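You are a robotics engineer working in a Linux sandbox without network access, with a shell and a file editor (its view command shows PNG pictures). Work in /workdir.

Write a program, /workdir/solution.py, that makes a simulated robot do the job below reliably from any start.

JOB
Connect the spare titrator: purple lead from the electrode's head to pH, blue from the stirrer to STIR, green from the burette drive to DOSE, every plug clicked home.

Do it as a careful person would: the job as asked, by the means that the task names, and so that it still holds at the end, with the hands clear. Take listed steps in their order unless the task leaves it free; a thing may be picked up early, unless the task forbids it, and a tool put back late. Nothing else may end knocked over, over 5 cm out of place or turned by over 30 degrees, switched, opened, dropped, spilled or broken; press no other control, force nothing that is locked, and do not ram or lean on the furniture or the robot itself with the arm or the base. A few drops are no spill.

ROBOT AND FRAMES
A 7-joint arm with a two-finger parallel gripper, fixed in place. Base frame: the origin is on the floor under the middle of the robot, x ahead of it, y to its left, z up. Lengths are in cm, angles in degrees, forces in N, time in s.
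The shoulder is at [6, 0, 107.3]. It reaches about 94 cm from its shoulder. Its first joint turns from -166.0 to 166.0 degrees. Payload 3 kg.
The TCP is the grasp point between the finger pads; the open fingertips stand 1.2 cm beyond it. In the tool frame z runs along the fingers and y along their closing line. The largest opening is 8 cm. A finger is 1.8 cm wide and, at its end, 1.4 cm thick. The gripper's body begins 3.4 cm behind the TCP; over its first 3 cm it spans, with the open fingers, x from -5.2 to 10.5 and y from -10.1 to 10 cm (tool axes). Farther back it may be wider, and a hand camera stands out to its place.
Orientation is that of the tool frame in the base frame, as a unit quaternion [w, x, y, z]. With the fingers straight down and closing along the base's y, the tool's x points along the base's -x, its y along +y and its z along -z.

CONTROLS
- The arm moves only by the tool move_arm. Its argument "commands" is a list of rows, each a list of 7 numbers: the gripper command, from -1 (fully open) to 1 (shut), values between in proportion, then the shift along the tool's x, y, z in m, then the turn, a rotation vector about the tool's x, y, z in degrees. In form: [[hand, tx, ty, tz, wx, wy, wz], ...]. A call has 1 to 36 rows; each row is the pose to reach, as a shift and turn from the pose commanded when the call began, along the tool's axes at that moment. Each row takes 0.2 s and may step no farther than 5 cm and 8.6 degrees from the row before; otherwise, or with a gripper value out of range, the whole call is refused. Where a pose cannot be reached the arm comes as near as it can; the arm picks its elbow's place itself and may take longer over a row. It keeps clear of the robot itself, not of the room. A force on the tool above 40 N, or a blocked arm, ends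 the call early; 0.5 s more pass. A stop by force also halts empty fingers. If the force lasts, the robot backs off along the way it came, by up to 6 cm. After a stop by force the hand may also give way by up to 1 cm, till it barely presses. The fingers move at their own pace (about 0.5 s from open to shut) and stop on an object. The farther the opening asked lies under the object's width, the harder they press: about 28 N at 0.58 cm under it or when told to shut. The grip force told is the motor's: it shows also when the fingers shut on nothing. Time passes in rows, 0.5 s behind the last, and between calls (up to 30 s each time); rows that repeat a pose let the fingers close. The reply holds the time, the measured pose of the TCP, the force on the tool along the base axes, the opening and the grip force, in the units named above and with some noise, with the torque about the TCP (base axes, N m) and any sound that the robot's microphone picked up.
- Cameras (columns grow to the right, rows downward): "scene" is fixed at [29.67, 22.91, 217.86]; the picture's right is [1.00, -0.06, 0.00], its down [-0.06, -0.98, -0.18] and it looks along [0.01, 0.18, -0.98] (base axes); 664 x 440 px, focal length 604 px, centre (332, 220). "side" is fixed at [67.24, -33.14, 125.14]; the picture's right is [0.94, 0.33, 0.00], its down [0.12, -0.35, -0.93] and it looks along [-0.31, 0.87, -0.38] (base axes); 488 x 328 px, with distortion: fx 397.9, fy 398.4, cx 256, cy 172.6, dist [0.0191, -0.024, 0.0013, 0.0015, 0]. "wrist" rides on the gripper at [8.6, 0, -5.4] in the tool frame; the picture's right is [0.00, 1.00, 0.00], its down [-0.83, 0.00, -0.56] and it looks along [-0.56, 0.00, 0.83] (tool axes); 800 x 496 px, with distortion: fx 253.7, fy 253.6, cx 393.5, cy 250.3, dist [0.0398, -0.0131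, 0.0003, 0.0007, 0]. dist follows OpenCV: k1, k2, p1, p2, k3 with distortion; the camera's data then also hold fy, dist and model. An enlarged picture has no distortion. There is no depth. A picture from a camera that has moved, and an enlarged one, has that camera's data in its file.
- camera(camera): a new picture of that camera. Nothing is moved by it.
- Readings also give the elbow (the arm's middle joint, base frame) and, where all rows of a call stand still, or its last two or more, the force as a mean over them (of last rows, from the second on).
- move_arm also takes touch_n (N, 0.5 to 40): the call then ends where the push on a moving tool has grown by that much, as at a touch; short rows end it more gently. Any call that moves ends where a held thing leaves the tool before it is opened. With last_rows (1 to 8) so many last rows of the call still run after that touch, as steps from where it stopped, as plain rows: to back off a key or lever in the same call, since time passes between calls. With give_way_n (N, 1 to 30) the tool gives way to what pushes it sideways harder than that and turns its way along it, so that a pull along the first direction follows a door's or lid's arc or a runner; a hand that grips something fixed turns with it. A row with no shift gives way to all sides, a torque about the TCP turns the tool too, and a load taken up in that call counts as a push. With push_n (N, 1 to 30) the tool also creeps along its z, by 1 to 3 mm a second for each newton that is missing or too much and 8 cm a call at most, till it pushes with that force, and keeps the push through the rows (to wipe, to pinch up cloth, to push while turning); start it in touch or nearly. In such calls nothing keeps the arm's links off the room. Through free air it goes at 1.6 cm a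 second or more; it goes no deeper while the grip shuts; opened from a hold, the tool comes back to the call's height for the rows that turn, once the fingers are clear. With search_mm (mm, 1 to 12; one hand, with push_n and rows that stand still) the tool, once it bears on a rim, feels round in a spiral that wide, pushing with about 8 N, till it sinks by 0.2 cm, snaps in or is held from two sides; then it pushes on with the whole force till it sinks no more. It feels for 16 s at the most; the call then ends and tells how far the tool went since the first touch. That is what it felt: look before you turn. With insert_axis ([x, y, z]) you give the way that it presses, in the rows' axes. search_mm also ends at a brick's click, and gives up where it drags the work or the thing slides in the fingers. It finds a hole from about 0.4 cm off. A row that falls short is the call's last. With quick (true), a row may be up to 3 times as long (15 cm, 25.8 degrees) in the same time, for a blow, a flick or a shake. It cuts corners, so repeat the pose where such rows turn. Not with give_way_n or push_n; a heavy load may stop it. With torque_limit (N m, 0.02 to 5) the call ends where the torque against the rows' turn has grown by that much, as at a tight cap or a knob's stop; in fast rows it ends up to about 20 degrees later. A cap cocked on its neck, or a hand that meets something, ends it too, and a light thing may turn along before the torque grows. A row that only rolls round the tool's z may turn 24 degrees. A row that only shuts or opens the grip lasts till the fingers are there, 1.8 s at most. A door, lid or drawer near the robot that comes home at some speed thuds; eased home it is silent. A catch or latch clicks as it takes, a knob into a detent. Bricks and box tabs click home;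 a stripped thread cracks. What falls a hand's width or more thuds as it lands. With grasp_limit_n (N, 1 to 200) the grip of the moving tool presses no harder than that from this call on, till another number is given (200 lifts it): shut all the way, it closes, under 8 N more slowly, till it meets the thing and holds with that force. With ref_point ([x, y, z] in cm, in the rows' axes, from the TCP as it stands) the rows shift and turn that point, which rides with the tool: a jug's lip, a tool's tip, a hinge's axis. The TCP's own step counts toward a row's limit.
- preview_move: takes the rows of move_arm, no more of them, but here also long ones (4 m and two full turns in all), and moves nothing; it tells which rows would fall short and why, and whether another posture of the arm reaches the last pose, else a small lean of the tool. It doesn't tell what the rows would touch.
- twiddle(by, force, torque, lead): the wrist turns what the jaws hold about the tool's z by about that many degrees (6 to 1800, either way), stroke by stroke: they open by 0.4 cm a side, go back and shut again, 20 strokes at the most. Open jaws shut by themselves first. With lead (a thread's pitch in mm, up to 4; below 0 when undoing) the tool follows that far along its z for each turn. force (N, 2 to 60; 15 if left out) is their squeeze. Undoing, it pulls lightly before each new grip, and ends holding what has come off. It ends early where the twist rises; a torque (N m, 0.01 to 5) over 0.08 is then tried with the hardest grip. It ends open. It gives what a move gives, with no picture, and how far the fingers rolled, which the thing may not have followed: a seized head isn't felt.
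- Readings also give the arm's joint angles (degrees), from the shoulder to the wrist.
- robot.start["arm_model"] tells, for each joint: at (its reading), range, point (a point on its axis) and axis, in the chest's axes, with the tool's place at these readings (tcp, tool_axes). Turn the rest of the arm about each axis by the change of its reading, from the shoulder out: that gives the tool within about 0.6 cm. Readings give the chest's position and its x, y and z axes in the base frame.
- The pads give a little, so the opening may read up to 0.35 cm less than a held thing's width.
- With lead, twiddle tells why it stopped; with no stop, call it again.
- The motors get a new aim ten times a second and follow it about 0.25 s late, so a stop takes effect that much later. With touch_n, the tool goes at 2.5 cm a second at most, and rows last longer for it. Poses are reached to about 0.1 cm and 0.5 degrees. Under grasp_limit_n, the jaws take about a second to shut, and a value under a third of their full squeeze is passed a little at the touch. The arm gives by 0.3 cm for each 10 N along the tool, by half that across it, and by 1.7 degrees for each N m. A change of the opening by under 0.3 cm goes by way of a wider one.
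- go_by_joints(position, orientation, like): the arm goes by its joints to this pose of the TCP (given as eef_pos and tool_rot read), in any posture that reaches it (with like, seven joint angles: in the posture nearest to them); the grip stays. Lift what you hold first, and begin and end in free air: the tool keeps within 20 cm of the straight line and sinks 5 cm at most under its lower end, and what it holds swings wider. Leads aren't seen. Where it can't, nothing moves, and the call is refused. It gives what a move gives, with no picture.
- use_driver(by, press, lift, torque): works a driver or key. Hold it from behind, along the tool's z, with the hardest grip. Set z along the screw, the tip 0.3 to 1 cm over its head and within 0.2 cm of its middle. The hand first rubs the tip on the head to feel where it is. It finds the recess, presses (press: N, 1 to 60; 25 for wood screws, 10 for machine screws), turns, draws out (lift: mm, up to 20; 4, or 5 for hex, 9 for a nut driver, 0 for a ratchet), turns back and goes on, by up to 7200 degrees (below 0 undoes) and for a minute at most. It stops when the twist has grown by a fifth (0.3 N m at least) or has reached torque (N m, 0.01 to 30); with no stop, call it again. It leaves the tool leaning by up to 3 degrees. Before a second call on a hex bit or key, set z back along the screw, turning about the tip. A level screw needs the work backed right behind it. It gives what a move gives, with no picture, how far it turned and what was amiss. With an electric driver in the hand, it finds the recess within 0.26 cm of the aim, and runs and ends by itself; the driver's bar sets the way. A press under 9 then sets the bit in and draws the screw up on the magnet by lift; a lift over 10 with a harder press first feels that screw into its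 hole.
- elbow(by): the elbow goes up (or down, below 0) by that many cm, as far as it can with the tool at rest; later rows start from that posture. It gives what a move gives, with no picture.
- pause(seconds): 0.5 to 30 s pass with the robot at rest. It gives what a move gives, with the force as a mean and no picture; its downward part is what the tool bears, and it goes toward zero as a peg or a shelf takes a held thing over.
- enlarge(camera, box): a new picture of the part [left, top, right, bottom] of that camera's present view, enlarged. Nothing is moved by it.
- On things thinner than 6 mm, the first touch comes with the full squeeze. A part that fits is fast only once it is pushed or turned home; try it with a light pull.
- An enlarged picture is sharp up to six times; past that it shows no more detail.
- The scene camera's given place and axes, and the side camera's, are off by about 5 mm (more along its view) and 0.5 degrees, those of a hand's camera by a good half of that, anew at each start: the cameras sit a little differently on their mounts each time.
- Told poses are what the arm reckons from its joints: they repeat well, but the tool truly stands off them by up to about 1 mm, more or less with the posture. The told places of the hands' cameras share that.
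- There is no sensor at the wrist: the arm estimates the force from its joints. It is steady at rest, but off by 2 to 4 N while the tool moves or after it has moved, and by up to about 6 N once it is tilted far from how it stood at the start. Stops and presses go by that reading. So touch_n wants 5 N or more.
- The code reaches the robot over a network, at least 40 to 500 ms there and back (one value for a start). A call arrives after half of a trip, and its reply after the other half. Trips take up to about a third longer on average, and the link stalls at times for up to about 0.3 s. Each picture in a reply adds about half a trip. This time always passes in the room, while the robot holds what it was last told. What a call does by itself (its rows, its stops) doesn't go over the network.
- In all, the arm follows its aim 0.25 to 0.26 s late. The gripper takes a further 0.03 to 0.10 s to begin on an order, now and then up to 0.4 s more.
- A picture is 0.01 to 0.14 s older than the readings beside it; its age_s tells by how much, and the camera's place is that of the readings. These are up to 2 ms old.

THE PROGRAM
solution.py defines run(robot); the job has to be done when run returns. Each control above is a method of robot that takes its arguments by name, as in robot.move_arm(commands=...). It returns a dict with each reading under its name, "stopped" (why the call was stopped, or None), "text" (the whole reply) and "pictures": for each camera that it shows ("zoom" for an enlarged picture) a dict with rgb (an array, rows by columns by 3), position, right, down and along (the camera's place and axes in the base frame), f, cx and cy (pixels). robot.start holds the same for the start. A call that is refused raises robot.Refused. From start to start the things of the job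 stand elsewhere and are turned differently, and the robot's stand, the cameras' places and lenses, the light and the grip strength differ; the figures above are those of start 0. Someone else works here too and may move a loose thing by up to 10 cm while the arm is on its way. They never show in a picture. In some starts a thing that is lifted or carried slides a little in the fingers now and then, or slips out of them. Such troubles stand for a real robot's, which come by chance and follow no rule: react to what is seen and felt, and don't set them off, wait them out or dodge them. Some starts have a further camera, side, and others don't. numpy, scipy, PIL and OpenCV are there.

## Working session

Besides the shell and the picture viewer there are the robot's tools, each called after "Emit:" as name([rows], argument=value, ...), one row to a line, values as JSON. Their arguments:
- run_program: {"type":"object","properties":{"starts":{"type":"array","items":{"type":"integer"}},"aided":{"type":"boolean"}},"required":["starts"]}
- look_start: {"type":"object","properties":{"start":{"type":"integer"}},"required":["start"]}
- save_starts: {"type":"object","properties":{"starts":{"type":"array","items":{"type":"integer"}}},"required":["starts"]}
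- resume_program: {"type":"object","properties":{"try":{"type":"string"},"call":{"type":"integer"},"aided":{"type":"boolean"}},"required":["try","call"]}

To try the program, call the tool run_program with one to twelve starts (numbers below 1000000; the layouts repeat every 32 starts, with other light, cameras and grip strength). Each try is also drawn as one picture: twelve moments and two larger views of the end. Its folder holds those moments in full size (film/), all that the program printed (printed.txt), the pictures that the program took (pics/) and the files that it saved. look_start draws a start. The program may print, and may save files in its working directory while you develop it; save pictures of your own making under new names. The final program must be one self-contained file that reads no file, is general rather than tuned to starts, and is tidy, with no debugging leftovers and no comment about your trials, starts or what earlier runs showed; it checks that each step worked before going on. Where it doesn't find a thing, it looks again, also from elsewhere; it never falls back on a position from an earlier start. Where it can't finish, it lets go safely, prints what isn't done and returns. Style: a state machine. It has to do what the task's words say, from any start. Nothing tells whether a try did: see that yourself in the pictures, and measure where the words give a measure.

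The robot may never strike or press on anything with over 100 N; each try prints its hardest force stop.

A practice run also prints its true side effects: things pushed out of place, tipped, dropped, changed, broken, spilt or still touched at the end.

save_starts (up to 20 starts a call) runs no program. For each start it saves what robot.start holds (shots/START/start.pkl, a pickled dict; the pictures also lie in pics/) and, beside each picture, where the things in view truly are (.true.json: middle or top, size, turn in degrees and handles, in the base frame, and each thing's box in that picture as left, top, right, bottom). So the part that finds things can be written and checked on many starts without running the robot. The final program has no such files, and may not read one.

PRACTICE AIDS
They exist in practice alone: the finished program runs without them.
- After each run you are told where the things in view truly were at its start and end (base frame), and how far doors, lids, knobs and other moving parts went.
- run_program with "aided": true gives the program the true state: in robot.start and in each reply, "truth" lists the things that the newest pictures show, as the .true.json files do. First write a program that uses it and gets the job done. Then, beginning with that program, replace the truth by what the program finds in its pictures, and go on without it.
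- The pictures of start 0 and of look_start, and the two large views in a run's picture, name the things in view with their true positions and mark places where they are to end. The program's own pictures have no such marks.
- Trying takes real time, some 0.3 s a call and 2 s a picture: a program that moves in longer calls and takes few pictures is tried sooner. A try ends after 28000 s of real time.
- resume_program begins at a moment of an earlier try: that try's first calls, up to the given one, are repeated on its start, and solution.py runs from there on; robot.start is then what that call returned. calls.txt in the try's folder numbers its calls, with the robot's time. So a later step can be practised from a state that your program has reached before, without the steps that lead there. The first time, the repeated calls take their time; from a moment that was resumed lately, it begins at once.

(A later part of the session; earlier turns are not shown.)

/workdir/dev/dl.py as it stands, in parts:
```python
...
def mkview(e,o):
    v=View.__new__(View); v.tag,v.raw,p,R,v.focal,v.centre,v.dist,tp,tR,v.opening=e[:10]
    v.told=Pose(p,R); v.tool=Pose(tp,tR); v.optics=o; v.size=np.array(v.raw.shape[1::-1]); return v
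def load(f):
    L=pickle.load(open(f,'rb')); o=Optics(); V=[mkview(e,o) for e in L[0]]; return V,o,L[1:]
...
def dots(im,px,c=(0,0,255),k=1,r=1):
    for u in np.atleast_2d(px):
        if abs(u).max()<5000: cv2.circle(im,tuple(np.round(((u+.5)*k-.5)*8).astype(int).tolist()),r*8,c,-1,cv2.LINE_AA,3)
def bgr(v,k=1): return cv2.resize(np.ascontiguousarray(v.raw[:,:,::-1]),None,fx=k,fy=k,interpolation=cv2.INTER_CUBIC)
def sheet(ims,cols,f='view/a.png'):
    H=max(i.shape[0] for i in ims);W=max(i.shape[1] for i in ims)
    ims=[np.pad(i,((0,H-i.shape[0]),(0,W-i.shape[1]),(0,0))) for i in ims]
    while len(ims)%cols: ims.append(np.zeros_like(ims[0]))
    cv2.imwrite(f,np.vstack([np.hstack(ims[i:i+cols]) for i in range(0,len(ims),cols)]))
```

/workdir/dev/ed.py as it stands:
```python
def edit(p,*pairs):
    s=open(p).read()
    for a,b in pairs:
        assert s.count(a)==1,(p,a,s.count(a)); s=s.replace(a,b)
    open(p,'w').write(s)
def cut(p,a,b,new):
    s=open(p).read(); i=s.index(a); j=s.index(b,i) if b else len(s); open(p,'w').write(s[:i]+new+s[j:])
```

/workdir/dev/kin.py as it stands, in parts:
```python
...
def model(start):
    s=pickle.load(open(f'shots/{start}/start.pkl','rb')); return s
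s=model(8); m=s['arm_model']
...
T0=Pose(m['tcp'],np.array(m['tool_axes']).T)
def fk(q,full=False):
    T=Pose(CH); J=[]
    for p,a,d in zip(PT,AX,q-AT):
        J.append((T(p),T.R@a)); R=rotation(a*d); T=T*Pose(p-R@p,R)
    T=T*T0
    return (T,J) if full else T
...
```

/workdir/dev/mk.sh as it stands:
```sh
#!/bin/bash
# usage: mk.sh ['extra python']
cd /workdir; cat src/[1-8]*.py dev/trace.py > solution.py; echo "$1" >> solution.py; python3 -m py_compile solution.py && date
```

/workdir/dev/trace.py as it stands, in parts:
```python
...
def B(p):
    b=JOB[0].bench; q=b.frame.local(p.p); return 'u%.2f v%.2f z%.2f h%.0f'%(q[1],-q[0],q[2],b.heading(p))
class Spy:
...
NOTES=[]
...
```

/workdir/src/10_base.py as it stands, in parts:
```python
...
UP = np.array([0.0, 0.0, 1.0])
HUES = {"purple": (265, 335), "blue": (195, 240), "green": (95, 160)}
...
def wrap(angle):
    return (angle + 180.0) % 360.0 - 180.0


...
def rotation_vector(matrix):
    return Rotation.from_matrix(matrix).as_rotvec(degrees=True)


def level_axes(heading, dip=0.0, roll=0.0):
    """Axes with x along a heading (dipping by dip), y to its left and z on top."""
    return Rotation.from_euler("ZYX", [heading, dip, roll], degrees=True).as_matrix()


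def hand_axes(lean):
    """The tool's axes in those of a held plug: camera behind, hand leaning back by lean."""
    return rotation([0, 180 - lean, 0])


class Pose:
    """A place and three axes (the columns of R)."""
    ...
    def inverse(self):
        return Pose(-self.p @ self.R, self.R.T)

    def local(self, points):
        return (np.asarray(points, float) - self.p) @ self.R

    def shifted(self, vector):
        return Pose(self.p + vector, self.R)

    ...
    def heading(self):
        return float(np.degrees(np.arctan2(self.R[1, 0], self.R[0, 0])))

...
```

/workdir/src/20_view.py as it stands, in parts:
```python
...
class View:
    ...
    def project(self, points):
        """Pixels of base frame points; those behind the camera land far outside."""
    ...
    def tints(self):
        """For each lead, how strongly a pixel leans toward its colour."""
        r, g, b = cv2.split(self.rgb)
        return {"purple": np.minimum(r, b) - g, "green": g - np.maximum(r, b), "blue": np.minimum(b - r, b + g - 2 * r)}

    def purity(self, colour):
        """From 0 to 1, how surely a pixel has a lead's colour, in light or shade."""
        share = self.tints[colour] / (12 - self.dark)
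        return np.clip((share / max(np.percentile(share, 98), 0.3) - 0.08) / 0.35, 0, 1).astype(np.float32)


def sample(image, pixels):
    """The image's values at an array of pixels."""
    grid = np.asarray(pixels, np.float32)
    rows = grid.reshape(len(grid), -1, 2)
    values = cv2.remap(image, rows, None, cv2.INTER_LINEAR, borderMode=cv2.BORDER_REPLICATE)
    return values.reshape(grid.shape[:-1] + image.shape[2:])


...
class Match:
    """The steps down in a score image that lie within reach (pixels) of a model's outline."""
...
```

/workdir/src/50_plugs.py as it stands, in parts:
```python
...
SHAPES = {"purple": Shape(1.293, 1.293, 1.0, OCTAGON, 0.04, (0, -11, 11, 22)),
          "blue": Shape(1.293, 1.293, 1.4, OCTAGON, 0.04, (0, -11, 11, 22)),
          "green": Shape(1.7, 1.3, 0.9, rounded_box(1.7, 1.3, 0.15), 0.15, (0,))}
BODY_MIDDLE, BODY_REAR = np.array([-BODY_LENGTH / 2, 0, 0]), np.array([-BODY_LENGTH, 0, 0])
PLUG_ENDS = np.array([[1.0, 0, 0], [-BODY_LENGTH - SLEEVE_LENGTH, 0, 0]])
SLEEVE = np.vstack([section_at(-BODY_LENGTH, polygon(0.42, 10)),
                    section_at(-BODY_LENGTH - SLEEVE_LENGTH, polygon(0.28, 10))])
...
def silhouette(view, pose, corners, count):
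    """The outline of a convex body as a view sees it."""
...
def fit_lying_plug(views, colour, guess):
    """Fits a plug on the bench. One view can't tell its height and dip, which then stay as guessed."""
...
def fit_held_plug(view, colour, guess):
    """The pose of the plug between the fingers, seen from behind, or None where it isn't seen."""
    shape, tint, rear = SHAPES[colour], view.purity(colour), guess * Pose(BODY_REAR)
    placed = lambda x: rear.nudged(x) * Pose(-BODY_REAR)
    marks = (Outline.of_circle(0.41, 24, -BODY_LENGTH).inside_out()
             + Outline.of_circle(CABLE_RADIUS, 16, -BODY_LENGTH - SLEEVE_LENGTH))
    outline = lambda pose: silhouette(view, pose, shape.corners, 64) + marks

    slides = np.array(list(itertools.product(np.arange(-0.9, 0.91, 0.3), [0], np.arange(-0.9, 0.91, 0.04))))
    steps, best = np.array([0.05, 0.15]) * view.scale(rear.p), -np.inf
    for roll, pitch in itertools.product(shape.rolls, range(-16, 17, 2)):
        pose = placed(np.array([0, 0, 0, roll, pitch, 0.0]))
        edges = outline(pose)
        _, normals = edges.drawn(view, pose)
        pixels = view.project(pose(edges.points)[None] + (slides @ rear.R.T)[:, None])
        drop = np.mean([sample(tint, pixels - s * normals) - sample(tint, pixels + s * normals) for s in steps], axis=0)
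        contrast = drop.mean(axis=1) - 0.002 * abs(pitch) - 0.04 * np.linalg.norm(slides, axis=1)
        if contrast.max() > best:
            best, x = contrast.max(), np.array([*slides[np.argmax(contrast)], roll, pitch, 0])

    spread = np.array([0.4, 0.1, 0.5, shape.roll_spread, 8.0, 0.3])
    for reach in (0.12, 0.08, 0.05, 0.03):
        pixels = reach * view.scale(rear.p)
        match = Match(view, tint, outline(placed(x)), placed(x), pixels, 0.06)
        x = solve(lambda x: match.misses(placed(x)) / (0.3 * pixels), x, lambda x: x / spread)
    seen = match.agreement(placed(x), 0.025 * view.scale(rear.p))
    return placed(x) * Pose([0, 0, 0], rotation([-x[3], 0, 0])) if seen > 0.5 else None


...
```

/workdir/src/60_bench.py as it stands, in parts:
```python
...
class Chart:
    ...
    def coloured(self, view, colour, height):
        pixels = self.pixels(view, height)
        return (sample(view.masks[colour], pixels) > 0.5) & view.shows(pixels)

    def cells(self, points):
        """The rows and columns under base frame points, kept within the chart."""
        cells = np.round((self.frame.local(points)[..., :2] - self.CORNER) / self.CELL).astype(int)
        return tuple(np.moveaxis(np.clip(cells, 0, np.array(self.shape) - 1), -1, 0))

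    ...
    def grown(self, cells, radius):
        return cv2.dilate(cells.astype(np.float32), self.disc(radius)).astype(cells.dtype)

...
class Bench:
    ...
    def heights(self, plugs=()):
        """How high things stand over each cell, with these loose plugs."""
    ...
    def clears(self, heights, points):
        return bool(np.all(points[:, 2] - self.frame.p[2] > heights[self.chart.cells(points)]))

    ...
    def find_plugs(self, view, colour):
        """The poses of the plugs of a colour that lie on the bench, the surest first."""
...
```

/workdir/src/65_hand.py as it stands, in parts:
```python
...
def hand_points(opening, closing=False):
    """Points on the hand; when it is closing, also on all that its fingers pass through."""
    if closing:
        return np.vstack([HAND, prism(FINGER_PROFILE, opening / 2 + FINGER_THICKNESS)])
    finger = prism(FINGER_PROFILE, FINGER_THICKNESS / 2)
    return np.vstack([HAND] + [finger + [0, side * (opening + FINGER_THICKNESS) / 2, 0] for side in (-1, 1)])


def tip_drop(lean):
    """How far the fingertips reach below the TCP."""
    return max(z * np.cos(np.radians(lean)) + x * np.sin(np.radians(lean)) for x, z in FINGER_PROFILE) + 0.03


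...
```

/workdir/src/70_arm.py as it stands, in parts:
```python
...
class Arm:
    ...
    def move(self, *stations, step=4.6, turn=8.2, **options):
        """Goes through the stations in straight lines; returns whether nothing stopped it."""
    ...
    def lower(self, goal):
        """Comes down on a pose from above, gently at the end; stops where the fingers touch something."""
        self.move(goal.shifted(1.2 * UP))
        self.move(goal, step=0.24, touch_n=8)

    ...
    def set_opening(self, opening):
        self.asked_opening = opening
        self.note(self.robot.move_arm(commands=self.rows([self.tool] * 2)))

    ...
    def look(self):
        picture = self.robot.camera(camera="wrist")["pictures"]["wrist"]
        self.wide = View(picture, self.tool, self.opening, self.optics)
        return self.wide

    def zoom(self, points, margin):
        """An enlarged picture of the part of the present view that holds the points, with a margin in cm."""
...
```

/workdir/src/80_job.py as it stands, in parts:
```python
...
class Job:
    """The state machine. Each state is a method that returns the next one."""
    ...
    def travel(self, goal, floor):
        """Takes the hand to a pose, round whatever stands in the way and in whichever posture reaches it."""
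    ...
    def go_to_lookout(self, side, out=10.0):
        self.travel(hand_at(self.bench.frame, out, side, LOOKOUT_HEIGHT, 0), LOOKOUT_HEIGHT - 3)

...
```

View /workdir/view/a.png

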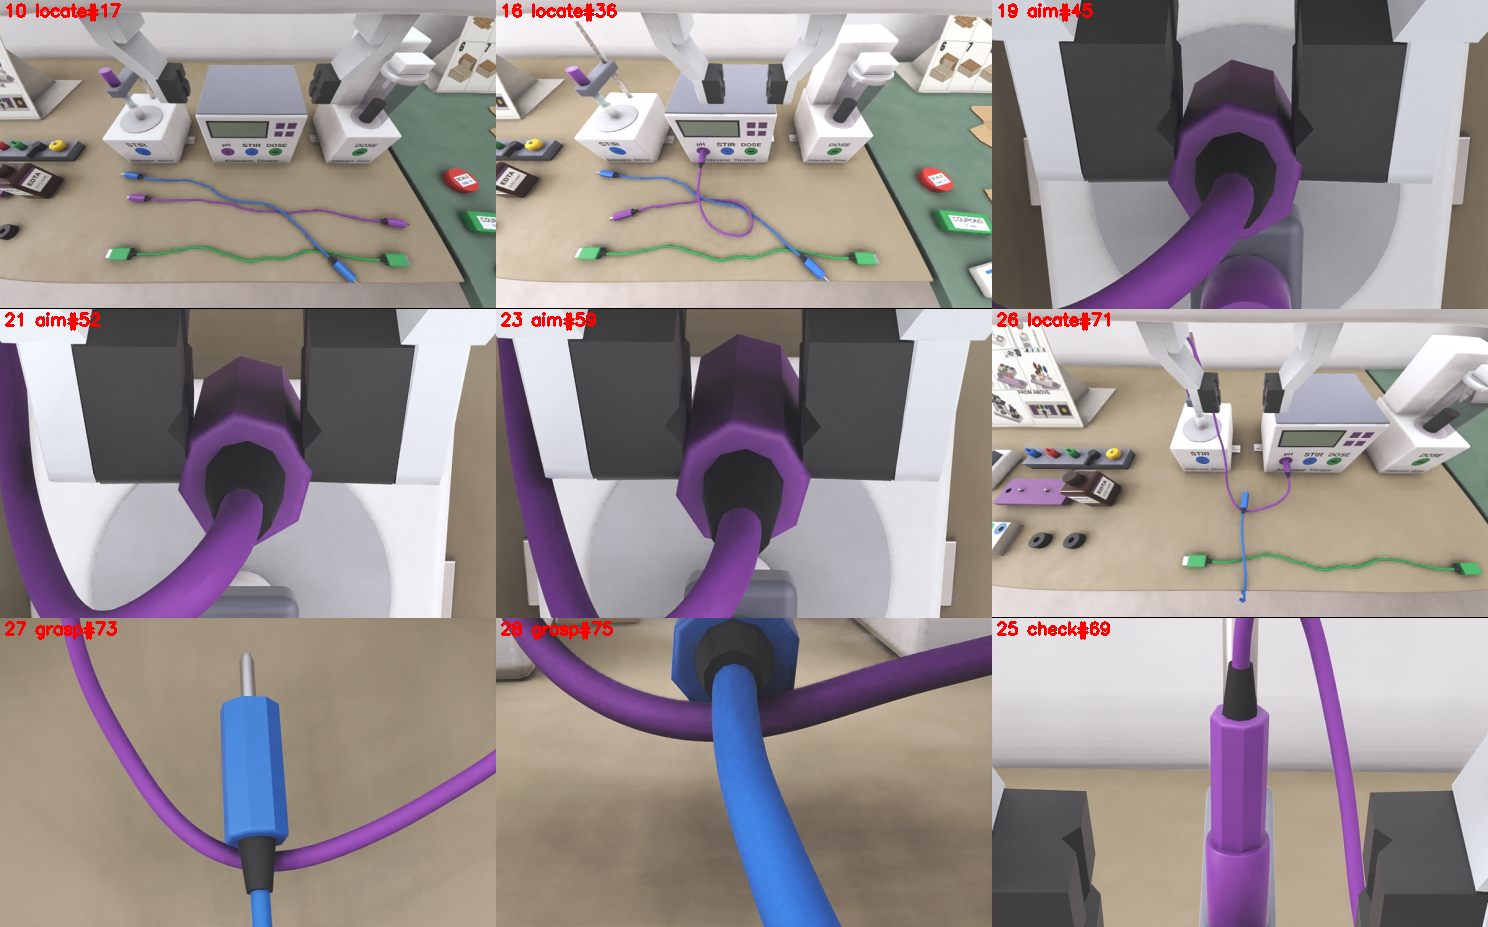

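```bash
cd /workdir; cat > dev/t_links.py <<'E'
A=__import__('sys').argv[1:]; __import__('sys').argv[1:]=[]
exec(open('dev/kin.py').read())
import re
for pre in A:
  for d in sorted(glob.glob(f'runs/{pre}*')):
    if not glob.glob(d+'/states.pkl'): continue
    job=pickle.loads(list(pickle.load(open(d+'/states.pkl','rb')).values())[0][0]); b=job.bench
    st=int(d.split('start')[1])%32; s=model(st); m=s['arm_model']
    AT=np.array(m['at']); PT=np.array(m['point']); AX=np.array(m['axis']); CH=np.array(s['chest position']); T0=Pose(m['tcp'],np.array(m['tool_axes']).T)
    H=b.devices[::4,::4]; P=b.chart.places[::4,::4][H>0]; H=H[H>0]; out=[]
    for l in open(d+'/trace.txt'):
        r=re.match(r' +#(\d+) t\d+ \w+ \d+ (u\S+ v\S+ z\S+ h\S+) F .*? w \S+ (\[.*?\])',l)
        if not r: continue
        q=np.array(eval(r.group(3)),float); T,J=fk(q,True)
        w,w7,e=J[5][0],J[6][0],J[3][0]
        pts=b.frame.local([w,w+4*J[5][1],w-4*J[5][1],w7]+[w+(e-w)*k for k in(.25,.5)])
        dist=np.sqrt(((pts[:,None,:2]-P)**2).sum(2)+np.maximum(pts[:,None,2]-H,0)**2).min(1)
        out.append((dist.min().round(1),int(dist.argmin()),r.group(1),r.group(2),r.group(3),round(pts[:,2].min(),1)))
    out.sort(); print(d[5:],out[0],'lowest',min(o[-1] for o in out))
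E
python3 dev/t_links.py 021 022; cat dev/t_held.py
```

```text
021_start1 (np.float64(6.8), 3, '112', 'u0.04 v2.60 z6.10 h-0', '[78, 35, -13, 128, 25, -9, -1]', np.float64(15.4)) lowest 10.0
021_start10 (np.float64(7.0), 3, '290', 'u0.02 v2.90 z6.14 h-1', '[-118, -44, 139, 122, 99, 11, -60]', np.float64(15.3)) lowest 9.8
021_start11 (np.float64(7.1), 3, '140', 'u-0.02 v2.60 z6.13 h0', '[30, 34, -38, 141, -47, -26, 50]', np.float64(14.9)) lowest 9.8
021_start12 (np.float64(6.8), 3, '31', 'u5.07 v2.48 z6.20 h-0', '[61, 38, -13, 118, -42, -6, 51]', np.float64(15.5)) lowest 9.9
021_start13 (np.float64(7.2), 3, '121', 'u0.03 v2.41 z6.23 h1', '[53, 37, -8, 122, -29, -9, 32]', np.float64(15.3)) lowest 9.9
021_start2 (np.float64(7.6), 3, '30', 'u5.02 v2.56 z6.12 h0', '[68, 39, -13, 118, -31, -3, 45]', np.float64(14.5)) lowest 10.1
021_start3 (np.float64(7.0), 3, '160', 'u-22.44 v2.49 z6.19 h0', '[14, 45, 16, 104, -17, 10, -5]', np.float64(16.3)) lowest 9.9
021_start4 (np.float64(7.0), 3, '111', 'u0.03 v2.55 z6.20 h0', '[-116, -34, 161, 132, -26, -17, 34]', np.float64(15.5)) lowest 9.9
021_start5 (np.float64(6.7), 3, '158', 'u-5.14 v2.69 z6.27 h-0', '[54, 30, 0, 120, 129, -6, -121]', np.float64(15.7)) lowest 9.8
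021_start6 (np.float64(7.5), 3, '113', 'u0.00 v2.53 z6.15 h0', '[52, 42, -5, 113, -16, -5, 21]', np.float64(15.0)) lowest 9.9
021_start7 (np.float64(5.4), 3, '37', 'u-15.81 v0.65 z1.55 h-0', '[28, 51, 8, 103, -6, 0, -7]', np.float64(10.7)) lowest 10.1
021_start8 (np.float64(6.3), 3, '152', 'u-22.44 v2.31 z6.35 h1', '[-45, 48, 55, 130, -81, 24, 26]', np.float64(16.1)) lowest 10.1
022_start8 (np.float64(6.7), 1, '83', 'u-25.55 v12.69 z3.75 h-87', '[50, 39, -16, 129, 111, -21, -34]', np.float64(12.3)) lowest 10.3
exec(open('dev/dl.py').read())
ims=[]
for arg in sys.argv[1:]:
  d=glob.glob(f'/workdir/runs/{arg}*')[0]; S=pickle.load(open(d+'/states.pkl','rb')); L=pickle.load(open(d+'/log.pkl','rb'))[0]
  for c,(j,n) in S.items():
    if n!='aim': continue
    job=pickle.loads(j); v=[mkview(e,job.arm.optics) for e in L if e[0]==f'aim#{c+1}'][0]
    g=v.tool*job.held; col=job.socket.colour; t=time.time()
    keep=[]; A=Match.agreement
    def ag(s,p,w): r=A(s,p,w); keep.append((s,p,r)); return r
    Match.agreement=ag; r=fit_held_plug(v,col,g); Match.agreement=A
    m,p,a=keep[-1]; dd=g.inverse()*p
    print(arg,c,col,r is not None,dd.p.round(2),rotation_vector(dd.R).round(1),'agree %.2f'%a,'%.1fs'%(time.time()-t))
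    px=v.project(p(SHAPES[col].corners)); lo=np.clip(px.min(0)-25,0,None).astype(int); hi=(px.max(0)+25).astype(int)
    k=380/max(hi-lo); im=bgr(v,k); dots(im,v.project(p(m.points)),(0,255,255),k,2); dots(im,m.found,(0,0,255),k,1); dots(im,v.project(p(silhouette(v,p,SHAPES[col].corners,64).points)),(255,255,255),k,1)
    ims.append(np.ascontiguousarray(im[int(lo[1]*k):int(hi[1]*k),int(lo[0]*k):int(hi[0]*k)][::-1,::-1]))
sheet(ims,4 if len(ims)<=8 else 6)
```

```bash
cd /workdir; grep -l blocked runs/0[12]*/trace.txt; python3 dev/t_held.py 021_start2 021_start6
```

```text
runs/022_start8/trace.txt
021_start2 25 purple True [ 0.02 -0.04  0.09] [-4.  -2.4 -0.3] agree 0.71 0.2s
021_start2 44 purple True [ 0.16  0.06 -0.41] [16.   9.5 -0. ] agree 0.61 0.2s
021_start2 51 purple True [-0.02  0.03 -0.01] [13.9 -0.8 -0.1] agree 0.60 0.2s
021_start2 58 purple True [-0.28 -0.08  0.72] [ 12.7 -17.3   0.5] agree 0.59 0.2s
021_start6 32 purple True [ 0.1  -0.04 -0.01] [ 0.6 -0.2 -0.3] agree 0.67 0.2s
021_start6 65 purple True [ 0.15 -0.03 -0.03] [27.9 -1.2  0.1] agree 0.68 0.2s
021_start6 88 blue True [ 0.14  0.04 -0.11] [-2.9 -0.3  0.8] agree 0.65 0.2s
021_start6 107 blue True [ 0.11  0.02 -0.  ] [22.9  0.2 -0.1] agree 0.69 0.2s
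021_start6 126 green True [ 0.4  -0.04  0.03] [-0.2 -2.  -0.3] agree 0.62 0.1s
021_start6 146 green True [ 0.6  -0.04 -0.08] [0.1 1.4 0. ] agree 0.60 0.1s
```

View /workdir/view/a.png

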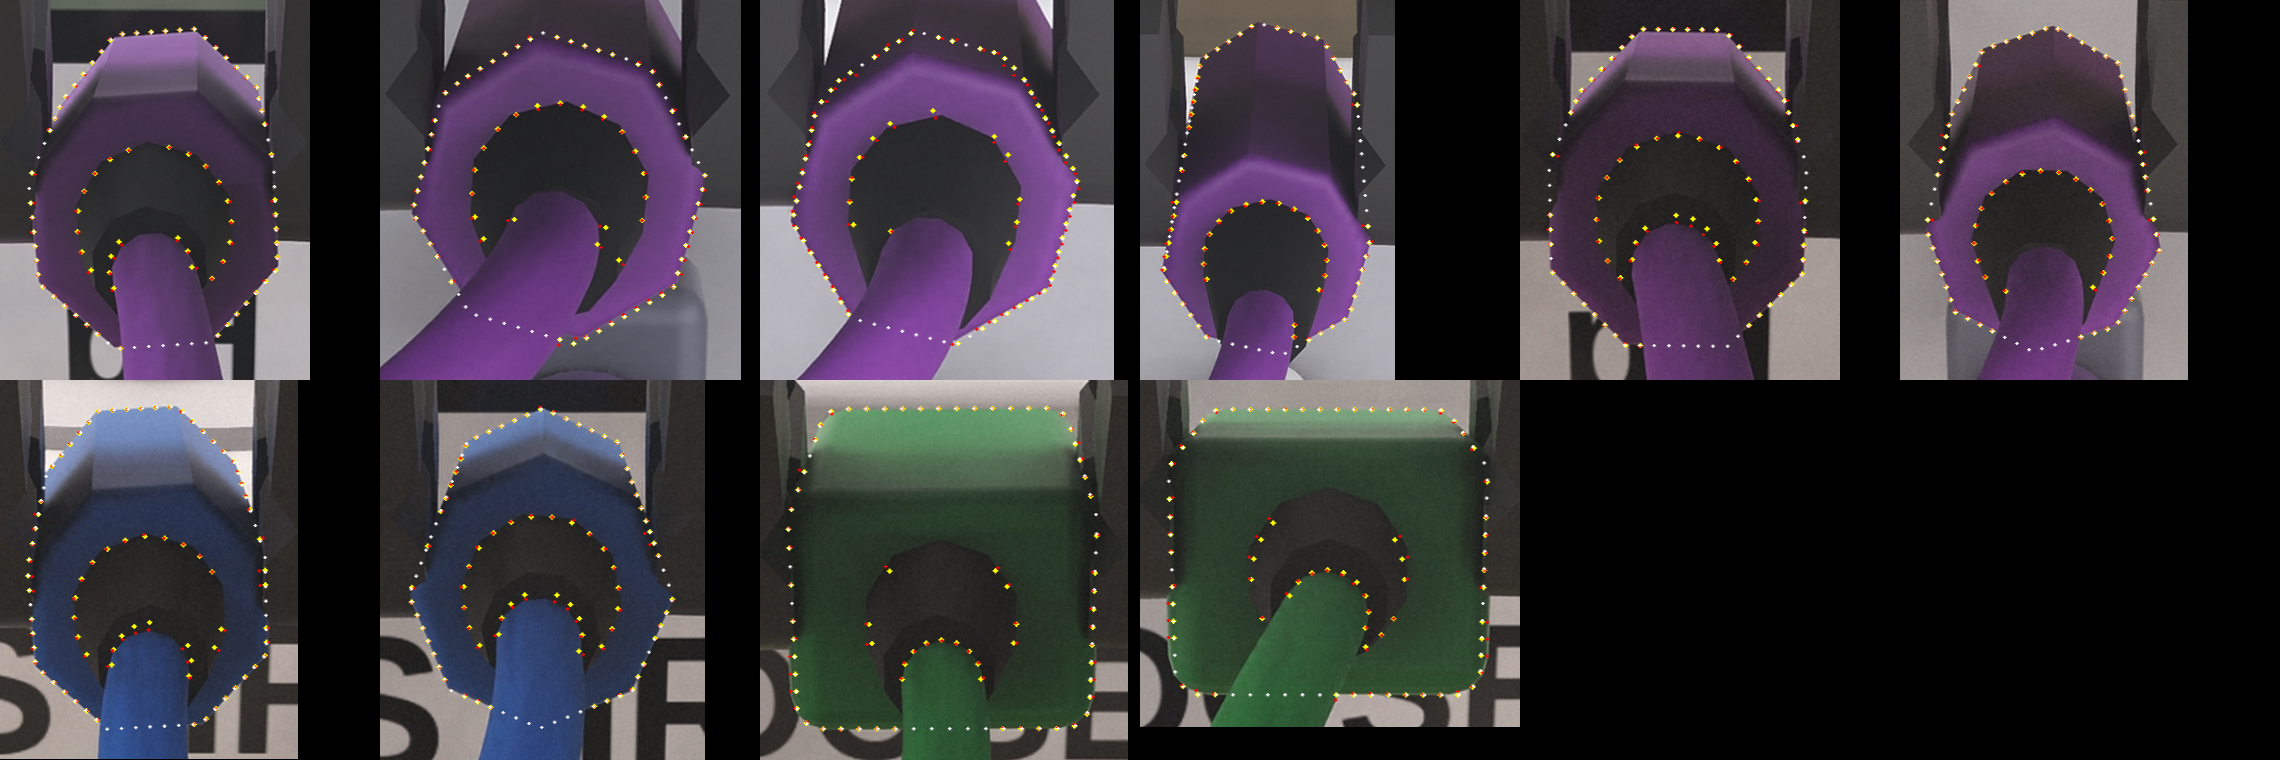

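```bash
cd /workdir; cat > dev/t_pur.py <<'E'
exec(open('dev/dl.py').read())
def helds(*pre):
  for arg in pre:
   for d in sorted(glob.glob(f'/workdir/runs/{arg}*')):
    if not glob.glob(d+'/states.pkl'): continue
    S=pickle.load(open(d+'/states.pkl','rb')); L=pickle.load(open(d+'/log.pkl','rb'))[0]
    for c,(j,n) in S.items():
        if n!='aim': continue
        job=pickle.loads(j); v=[mkview(e,job.arm.optics) for e in L if e[0]==f'aim#{c+1}']
        if v: yield d.split('/')[-1],c,job,v[0]
if __name__=='__main__':
  ims=[]
  for d,c,job,v in helds('021_start2','021_start5','021_start10','021_start7'):
    col=job.socket.colour
    if col=='green' and 'start7' not in d: continue
    share=v.tints[col]/(12-v.dark); share/=max(np.percentile(share,98),0.3)
    px=v.project((v.tool*job.held)(SHAPES[col].corners)); m=px.mean(0).astype(int); h=200
    crop=lambda im:cv2.resize(np.ascontiguousarray(im[max(m[1]-h,0):m[1]+h+30,max(m[0]-h+30,0):m[0]+h-30][::-1,::-1]),(170,215),interpolation=cv2.INTER_AREA)
    ims.append(np.hstack([crop(bgr(v)),crop(cv2.applyColorMap((np.clip(share/0.5+0.1,0,1)*255).astype(np.uint8),cv2.COLORMAP_JET))]))
  sheet(ims[:16],4)
E
python3 dev/t_pur.py
```

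```text
(no output)
```

View /workdir/view/a.png

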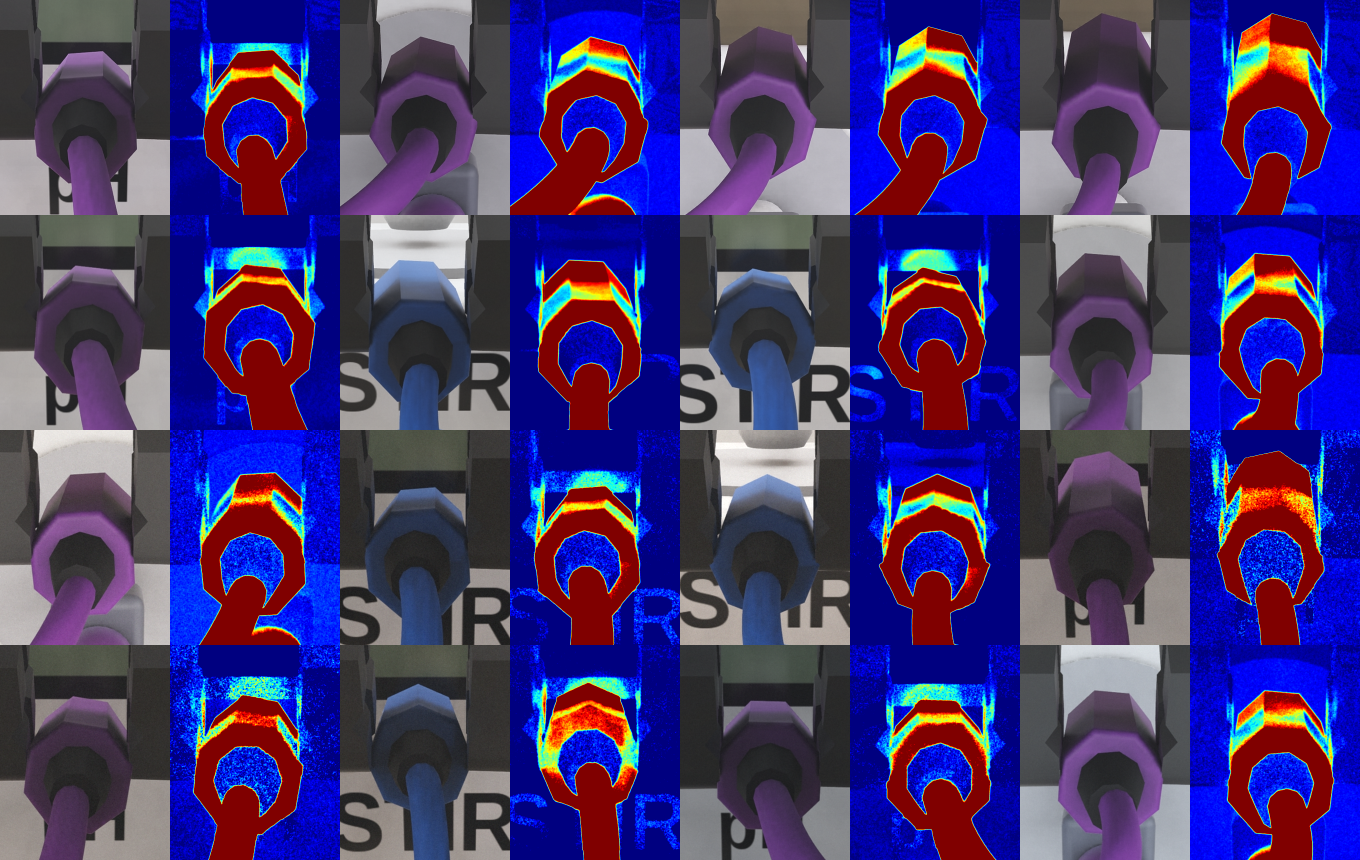

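```bash
cd /workdir; cp src/50_plugs.py /tmp/old50.py; python3 - <<'E'
exec(open('dev/ed.py').read())
edit('src/50_plugs.py',("""        contrast = drop.mean(axis=1) - 0.002 * abs(pitch) - 0.04 * np.linalg.norm(slides, axis=1)
""","""        beyond = np.mean([sample(tint, pixels + s * normals)[:, :-len(marks.points)] ** 2 for s in 2.5 * steps], axis=0)
        contrast = drop.mean(axis=1) - beyond.mean(axis=1) - 0.002 * abs(pitch) - 0.04 * np.linalg.norm(slides, axis=1)
"""))
E
cat > /tmp/t.py <<'E'
__name__='x'
exec(open('dev/t_pur.py').read())
new=fit_held_plug; exec(open('/tmp/old50.py').read()); old=fit_held_plug
n=0
for d,c,job,v in helds('019','021'):
    g=v.tool*job.held; col=job.socket.colour; R=[]
    for f in (old,new):
        r=f(v,col,g); R.append(r and np.r_[(g.inverse()*r).p,rotation_vector((g.inverse()*r).R)[1]].round(2))
    n+=1
    if R[0] is None or R[1] is None or abs(R[0]-R[1])[:3].max()>0.06 or abs(R[1][3])>4.5 or abs(R[1][0])>0.45: print(d,c,col,job.socket.name[-6:],R)
print(n)
E
python3 /tmp/t.py
```

```text
019_start0 161 green DOSE [array([ 0.53, -0.  , -0.05, -1.85]), array([ 0.53, -0.  , -0.05, -1.85])]
019_start8 25 purple pH [array([ 0.09, -0.09,  0.12, -5.08]), array([ 0.1 , -0.1 ,  0.12, -5.07])]
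019_start8 130 green  drive [array([-1.000e-02, -6.000e-02, -2.000e-02, -1.224e+01]), array([ -0.  ,  -0.05,  -0.02, -12.32])]
019_start9 51 purple s head [array([ 0.19, -0.01,  0.02, -0.77]), array([-0.08,  0.03,  0.08, -0.56])]
021_start10 202 purple pH [array([ 0.13,  0.1 ,  0.48, -9.96]), array([ 0.13,  0.1 ,  0.48, -9.96])]
021_start10 285 blue STIR [array([ 0.71,  0.14,  0.15, -1.67]), array([ 0.68,  0.05,  0.11, -0.7 ])]
021_start11 185 blue tirrer [array([ 0.13,  0.  , -0.08,  7.76]), None]
021_start12 58 purple s head [array([ 0.06,  0.03,  0.23, -6.45]), array([ 0.06,  0.03,  0.23, -6.45])]
021_start13 73 purple s head [array([ 0.26, -0.1 ,  0.19, -4.79]), array([ 0.26, -0.1 ,  0.19, -4.79])]
021_start2 44 purple s head [array([ 0.16,  0.06, -0.41,  9.39]), array([ 0.12,  0.06, -0.4 ,  9.46])]
021_start2 51 purple s head [array([-0.02,  0.03, -0.01, -0.78]), array([ -0.12,  -0.03,   0.54, -11.79])]
021_start2 58 purple s head [array([ -0.28,  -0.08,   0.72, -17.23]), array([ -0.28,  -0.08,   0.72, -17.23])]
021_start3 173 green DOSE [array([ 0.29,  0.01,  0.09, -5.7 ]), array([ 0.29,  0.01,  0.09, -5.7 ])]
021_start5 93 blue tirrer [None, array([ 0.11,  0.14,  0.05, -1.87])]
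021_start6 146 green DOSE [array([ 0.6 , -0.04, -0.08,  1.38]), array([ 0.6 , -0.04, -0.08,  1.38])]
021_start7 111 blue tirrer [array([ 0.  , -0.  , -0.53,  9.23]), array([-0.11,  0.08, -0.05,  0.14])]
021_start7 118 blue tirrer [None, None]
021_start7 280 green DOSE [None, None]
021_start8 146 green  drive [array([ 0.05,  0.04,  0.24, -8.41]), array([ 0.04,  0.04,  0.24, -8.42])]
021_start8 165 green DOSE [array([ 0.32,  0.03,  0.17, -5.61]), array([ 0.32,  0.03,  0.17, -5.61])]
95
```

```bash
cd /workdir; cat > dev/t_held2.py <<'E'
__name__='x'
exec(open('dev/t_pur.py').read())
ims=[]
for arg in sys.argv[1:]:
  r,cc=arg.split(':')
  for d,c,job,v in helds(r):
    if c!=int(cc) or d!=r: continue
    g=v.tool*job.held; col=job.socket.colour
    keep=[]; A=Match.agreement
    def ag(s,p,w): r=A(s,p,w); keep.append((s,p,r)); return r
    Match.agreement=ag; r_=fit_held_plug(v,col,g); Match.agreement=A
    m,p,a=keep[-1]; dd=g.inverse()*p
    print(arg,col,r_ is not None,dd.p.round(2),rotation_vector(dd.R).round(1),'agree %.2f'%a)
    px=v.project(p(SHAPES[col].corners)); lo=np.clip(px.min(0)-[40,40],0,None).astype(int); hi=(px.max(0)+[40,110]).astype(int)
    k=330/max(hi-lo)
    for im in (bgr(v,k),cv2.cvtColor(cv2.resize((v.purity(col)*200).astype(np.uint8),None,fx=k,fy=k),cv2.COLOR_GRAY2BGR)):
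      dots(im,m.found,(0,0,255),k,1); dots(im,v.project(p(silhouette(v,p,SHAPES[col].corners,64).points)),(0,255,255),k,1)
      ims.append(np.ascontiguousarray(im[int(lo[1]*k):int(hi[1]*k),int(lo[0]*k):int(hi[0]*k)][::-1,::-1]))
sheet(ims,6)
E
python3 dev/t_held2.py 021_start2:44 021_start11:185 021_start7:111 021_start7:118 021_start5:93 019_start9:51
```

```text
021_start2:44 purple True [ 0.12  0.06 -0.4 ] [15.7  9.6  0.1] agree 0.66
021_start11:185 blue False [ 0.09 -0.03 -0.06] [-2.9  7.6  0.1] agree 0.45
021_start7:111 blue True [-0.11  0.08 -0.05] [34.2  0.5  1.1] agree 0.62
021_start7:118 blue False [-0.24  0.04  0.08] [-3.7 -3.4  0.2] agree 0.42
021_start5:93 blue True [0.11 0.14 0.05] [ 2.2 -1.8  1.2] agree 0.70
019_start9:51 purple True [-0.08  0.03  0.08] [-2.2 -0.6 -0.1] agree 0.57
```

View /workdir/view/a.png

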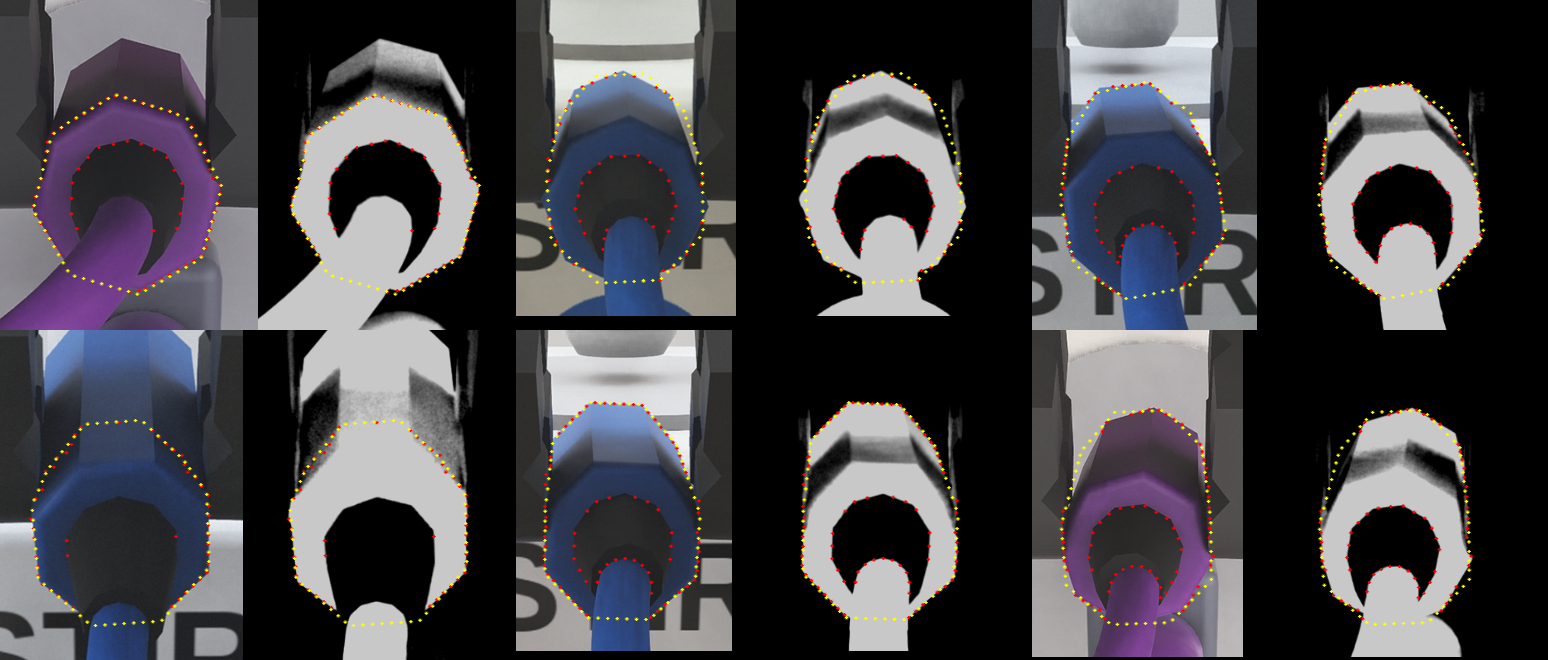

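```bash
cd /workdir; python3 - <<'E'
exec(open('dev/ed.py').read())
edit('src/50_plugs.py',("""        beyond = np.mean([sample(tint, pixels + s * normals)[:, :-len(marks.points)] ** 2 for s in 2.5 * steps], axis=0)
        contrast = drop.mean(axis=1) - beyond.mean(axis=1) - 0.002 * abs(pitch) - 0.04 * np.linalg.norm(slides, axis=1)
""","""        beyond = np.clip(2 * sample(tint, view.project(pose(ABOVE_NOSE)[None] + (slides @ rear.R.T)[:, None])) - 0.5, 0, 1)
        contrast = (drop.mean(axis=1) - 0.25 * beyond.mean(axis=1)
                    - 0.002 * abs(pitch) - 0.04 * np.linalg.norm(slides, axis=1))
"""),("range(-16, 17, 2)","range(-30, 21, 2)"),
("""        pixels = view.project(pose(edges.points)[None] + (slides @ rear.R.T)[:, None])
""","""        pixels = view.project(pose(edges.points)[None] + (slides @ rear.R.T)[:, None])
        above = placed(np.array([0, 0, 0, 0, pitch, 0.0]))(ABOVE_NOSE)
"""),("view.project(pose(ABOVE_NOSE)[None]","view.project(above[None]"),
("SLEEVE = np.vstack","ABOVE_NOSE = np.array([[0, y, z] for y in (-0.3, 0, 0.3) for z in (0.85, 1.0, 1.15, 1.3)])\nSLEEVE = np.vstack"))
E
python3 /tmp/t.py
```

```text
019_start0 161 green DOSE [array([ 0.53, -0.  , -0.05, -1.85]), array([ 0.53, -0.  , -0.05, -1.85])]
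019_start8 25 purple pH [array([ 0.09, -0.09,  0.12, -5.08]), array([ 0.09, -0.09,  0.12, -5.08])]
019_start8 130 green  drive [array([-1.000e-02, -6.000e-02, -2.000e-02, -1.224e+01]), array([-1.000e-02, -6.000e-02, -2.000e-02, -1.224e+01])]
021_start10 202 purple pH [array([ 0.13,  0.1 ,  0.48, -9.96]), array([ 0.13,  0.1 ,  0.48, -9.96])]
021_start10 285 blue STIR [array([ 0.71,  0.14,  0.15, -1.67]), array([ 0.71,  0.14,  0.15, -1.67])]
021_start11 185 blue tirrer [array([ 0.13,  0.  , -0.08,  7.76]), array([ 0.13,  0.  , -0.08,  7.76])]
021_start12 58 purple s head [array([ 0.06,  0.03,  0.23, -6.45]), array([ 0.06,  0.03,  0.23, -6.45])]
021_start13 73 purple s head [array([ 0.26, -0.1 ,  0.19, -4.79]), array([ 0.26, -0.1 ,  0.19, -4.79])]
021_start2 44 purple s head [array([ 0.16,  0.06, -0.41,  9.39]), array([ 0.11, -0.03,  0.09, -0.  ])]
021_start2 51 purple s head [array([-0.02,  0.03, -0.01, -0.78]), array([ -0.12,  -0.03,   0.54, -11.79])]
021_start2 58 purple s head [array([ -0.28,  -0.08,   0.72, -17.23]), array([ -0.28,  -0.08,   0.72, -17.23])]
021_start3 173 green DOSE [array([ 0.29,  0.01,  0.09, -5.7 ]), array([ 0.29,  0.01,  0.09, -5.7 ])]
021_start5 93 blue tirrer [None, array([ 0.09,  0.14,  0.05, -1.76])]
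021_start6 146 green DOSE [array([ 0.6 , -0.04, -0.08,  1.38]), array([ 0.6 , -0.04, -0.08,  1.38])]
021_start7 111 blue tirrer [array([ 0.  , -0.  , -0.53,  9.23]), array([-0.11,  0.08, -0.05,  0.14])]
021_start7 118 blue tirrer [None, array([ -0.51,   0.03,   1.08, -24.97])]
021_start7 280 green DOSE [None, None]
021_start8 146 green  drive [array([ 0.05,  0.04,  0.24, -8.41]), array([ 0.05,  0.04,  0.24, -8.41])]
021_start8 165 green DOSE [array([ 0.32,  0.03,  0.17, -5.61]), array([ 0.32,  0.03,  0.17, -5.61])]
95
```

```bash
cd /workdir; cp -r src old/src_021; cat > dev/exp5.py <<'E'
def exp(self):
    arm,b=self.arm,self.bench
    for colour,side in (('purple',-24),('blue',-12),('blue',31)):
      for phi,k in ((30,0.02),(45,0.02),(55,0.025),(20,0.02),(40,0.02)):
        lean=29.5; back=2.6-k*phi
        self.go_to_lookout(side*0.8); v=arm.look(); A={c:b.find_plugs(v,c) for c in HUES}; P=[p for p in A[colour] if abs(b.side(p)-side)<10]
        if not P: break
        plug=P[0]; sh=SHAPES[colour]; H=b.chart.grown(b.heights([p for f in A.values() for p in f if p is not plug]),0.3)
        sg=-np.sign(b.heading(plug))
        r=np.radians(phi); op=2*(0.9*np.tan(r)+sh.width/2/np.cos(r))+0.5
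        mk=lambda a:plug*Pose([-back,0,0],level_axes(a))*Pose([0,0,GAP+tip_drop(lean)-sh.height/2],hand_axes(lean))
        GAP=0.15
        if not b.clears(H,mk(sg*phi)(hand_points(op,True))) or abs(b.heading(plug))-phi>70: continue
        if b.chart.grown(np.any([b.chart.coloured(v,c,0.2) for c in HUES if c!=colour],axis=0),0.3)[b.chart.cells(mk(sg*phi)([[x,y,1] for x in(-.8,0,.8) for y in np.linspace(-op/2-1.4,op/2+1.4,20)]))].any(): GAP=0.44
        arm.asked_opening=op
        self.travel(Pose(plug([-1,0,19]),level_axes(plug.heading+sg*phi)@hand_axes(5)),22)
        plug,seen=fit_lying_plug([arm.zoom(plug(PLUG_ENDS),1.5)],colour,plug)
        pose=mk(sg*phi)
        self.travel(pose.shifted(2.5*UP-b.frame.R[:,0]),0); arm.lower(pose); dz=arm.tool.p[2]-pose.p[2]
        if dz>0.5: print('high',NOTES); NOTES.clear(); arm.move(arm.tool.shifted(5*UP)); continue
        arm.set_opening(0.0); w=arm.opening
        arm.move(pose.shifted(2*UP))
        nominal=arm.tool*(mk(0).inverse()*plug)*Pose([2.6-back,0,0])
        LAST.clear(); z=arm.zoom(nominal([[0,0,0],BODY_REAR]),1.5)
        T=[t for t in LAST[0] if t['name']==colour+' plug']
        t=min(T,key=lambda t:np.linalg.norm(arm.tool.p-t['centre'])) if T else None
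        fit=fit_held_plug(z,colour,nominal)
        print(colour[0],re.sub(r'z\S+ |(?<=\.\d)\d','',B(plug)),'phi',phi,'gap',GAP,'w',w,'true',t and '%s %.0f %d'%((nominal.local(t['centre'])-[(sh.pin-4)/2,0,0]).round(2),wrap(2*(t['yaw']-90-nominal.heading))/2*sg,t['tilt']),'fit',fit and '%s %.0f'%(nominal.local(fit.p).round(2),fit.dip),[n[:30] for n in NOTES] or ''); NOTES.clear()
        arm.move(arm.tool.shifted((pose.p[2]+0.1-arm.tool.p[2])*UP),step=0.6,touch_n=8)
        arm.set_opening(op); arm.move(arm.tool.shifted(4*UP)); NOTES.clear()
    return None
LAST=[]
_g=Spy.__getattr__
def _ga(s,n):
    f=_g(s,n)
    def h(**k):
        r=f(**k)
        if n=='enlarge': t=r.get('truth',[]); LAST.append(t['things'] if isinstance(t,dict) else t)
        return r
    return h
Spy.__getattr__=_ga
Job.choose=exp; exp.__name__='choose'
E
dev/mk.sh "$(cat dev/exp5.py)"
```

```text
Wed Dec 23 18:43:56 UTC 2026
```

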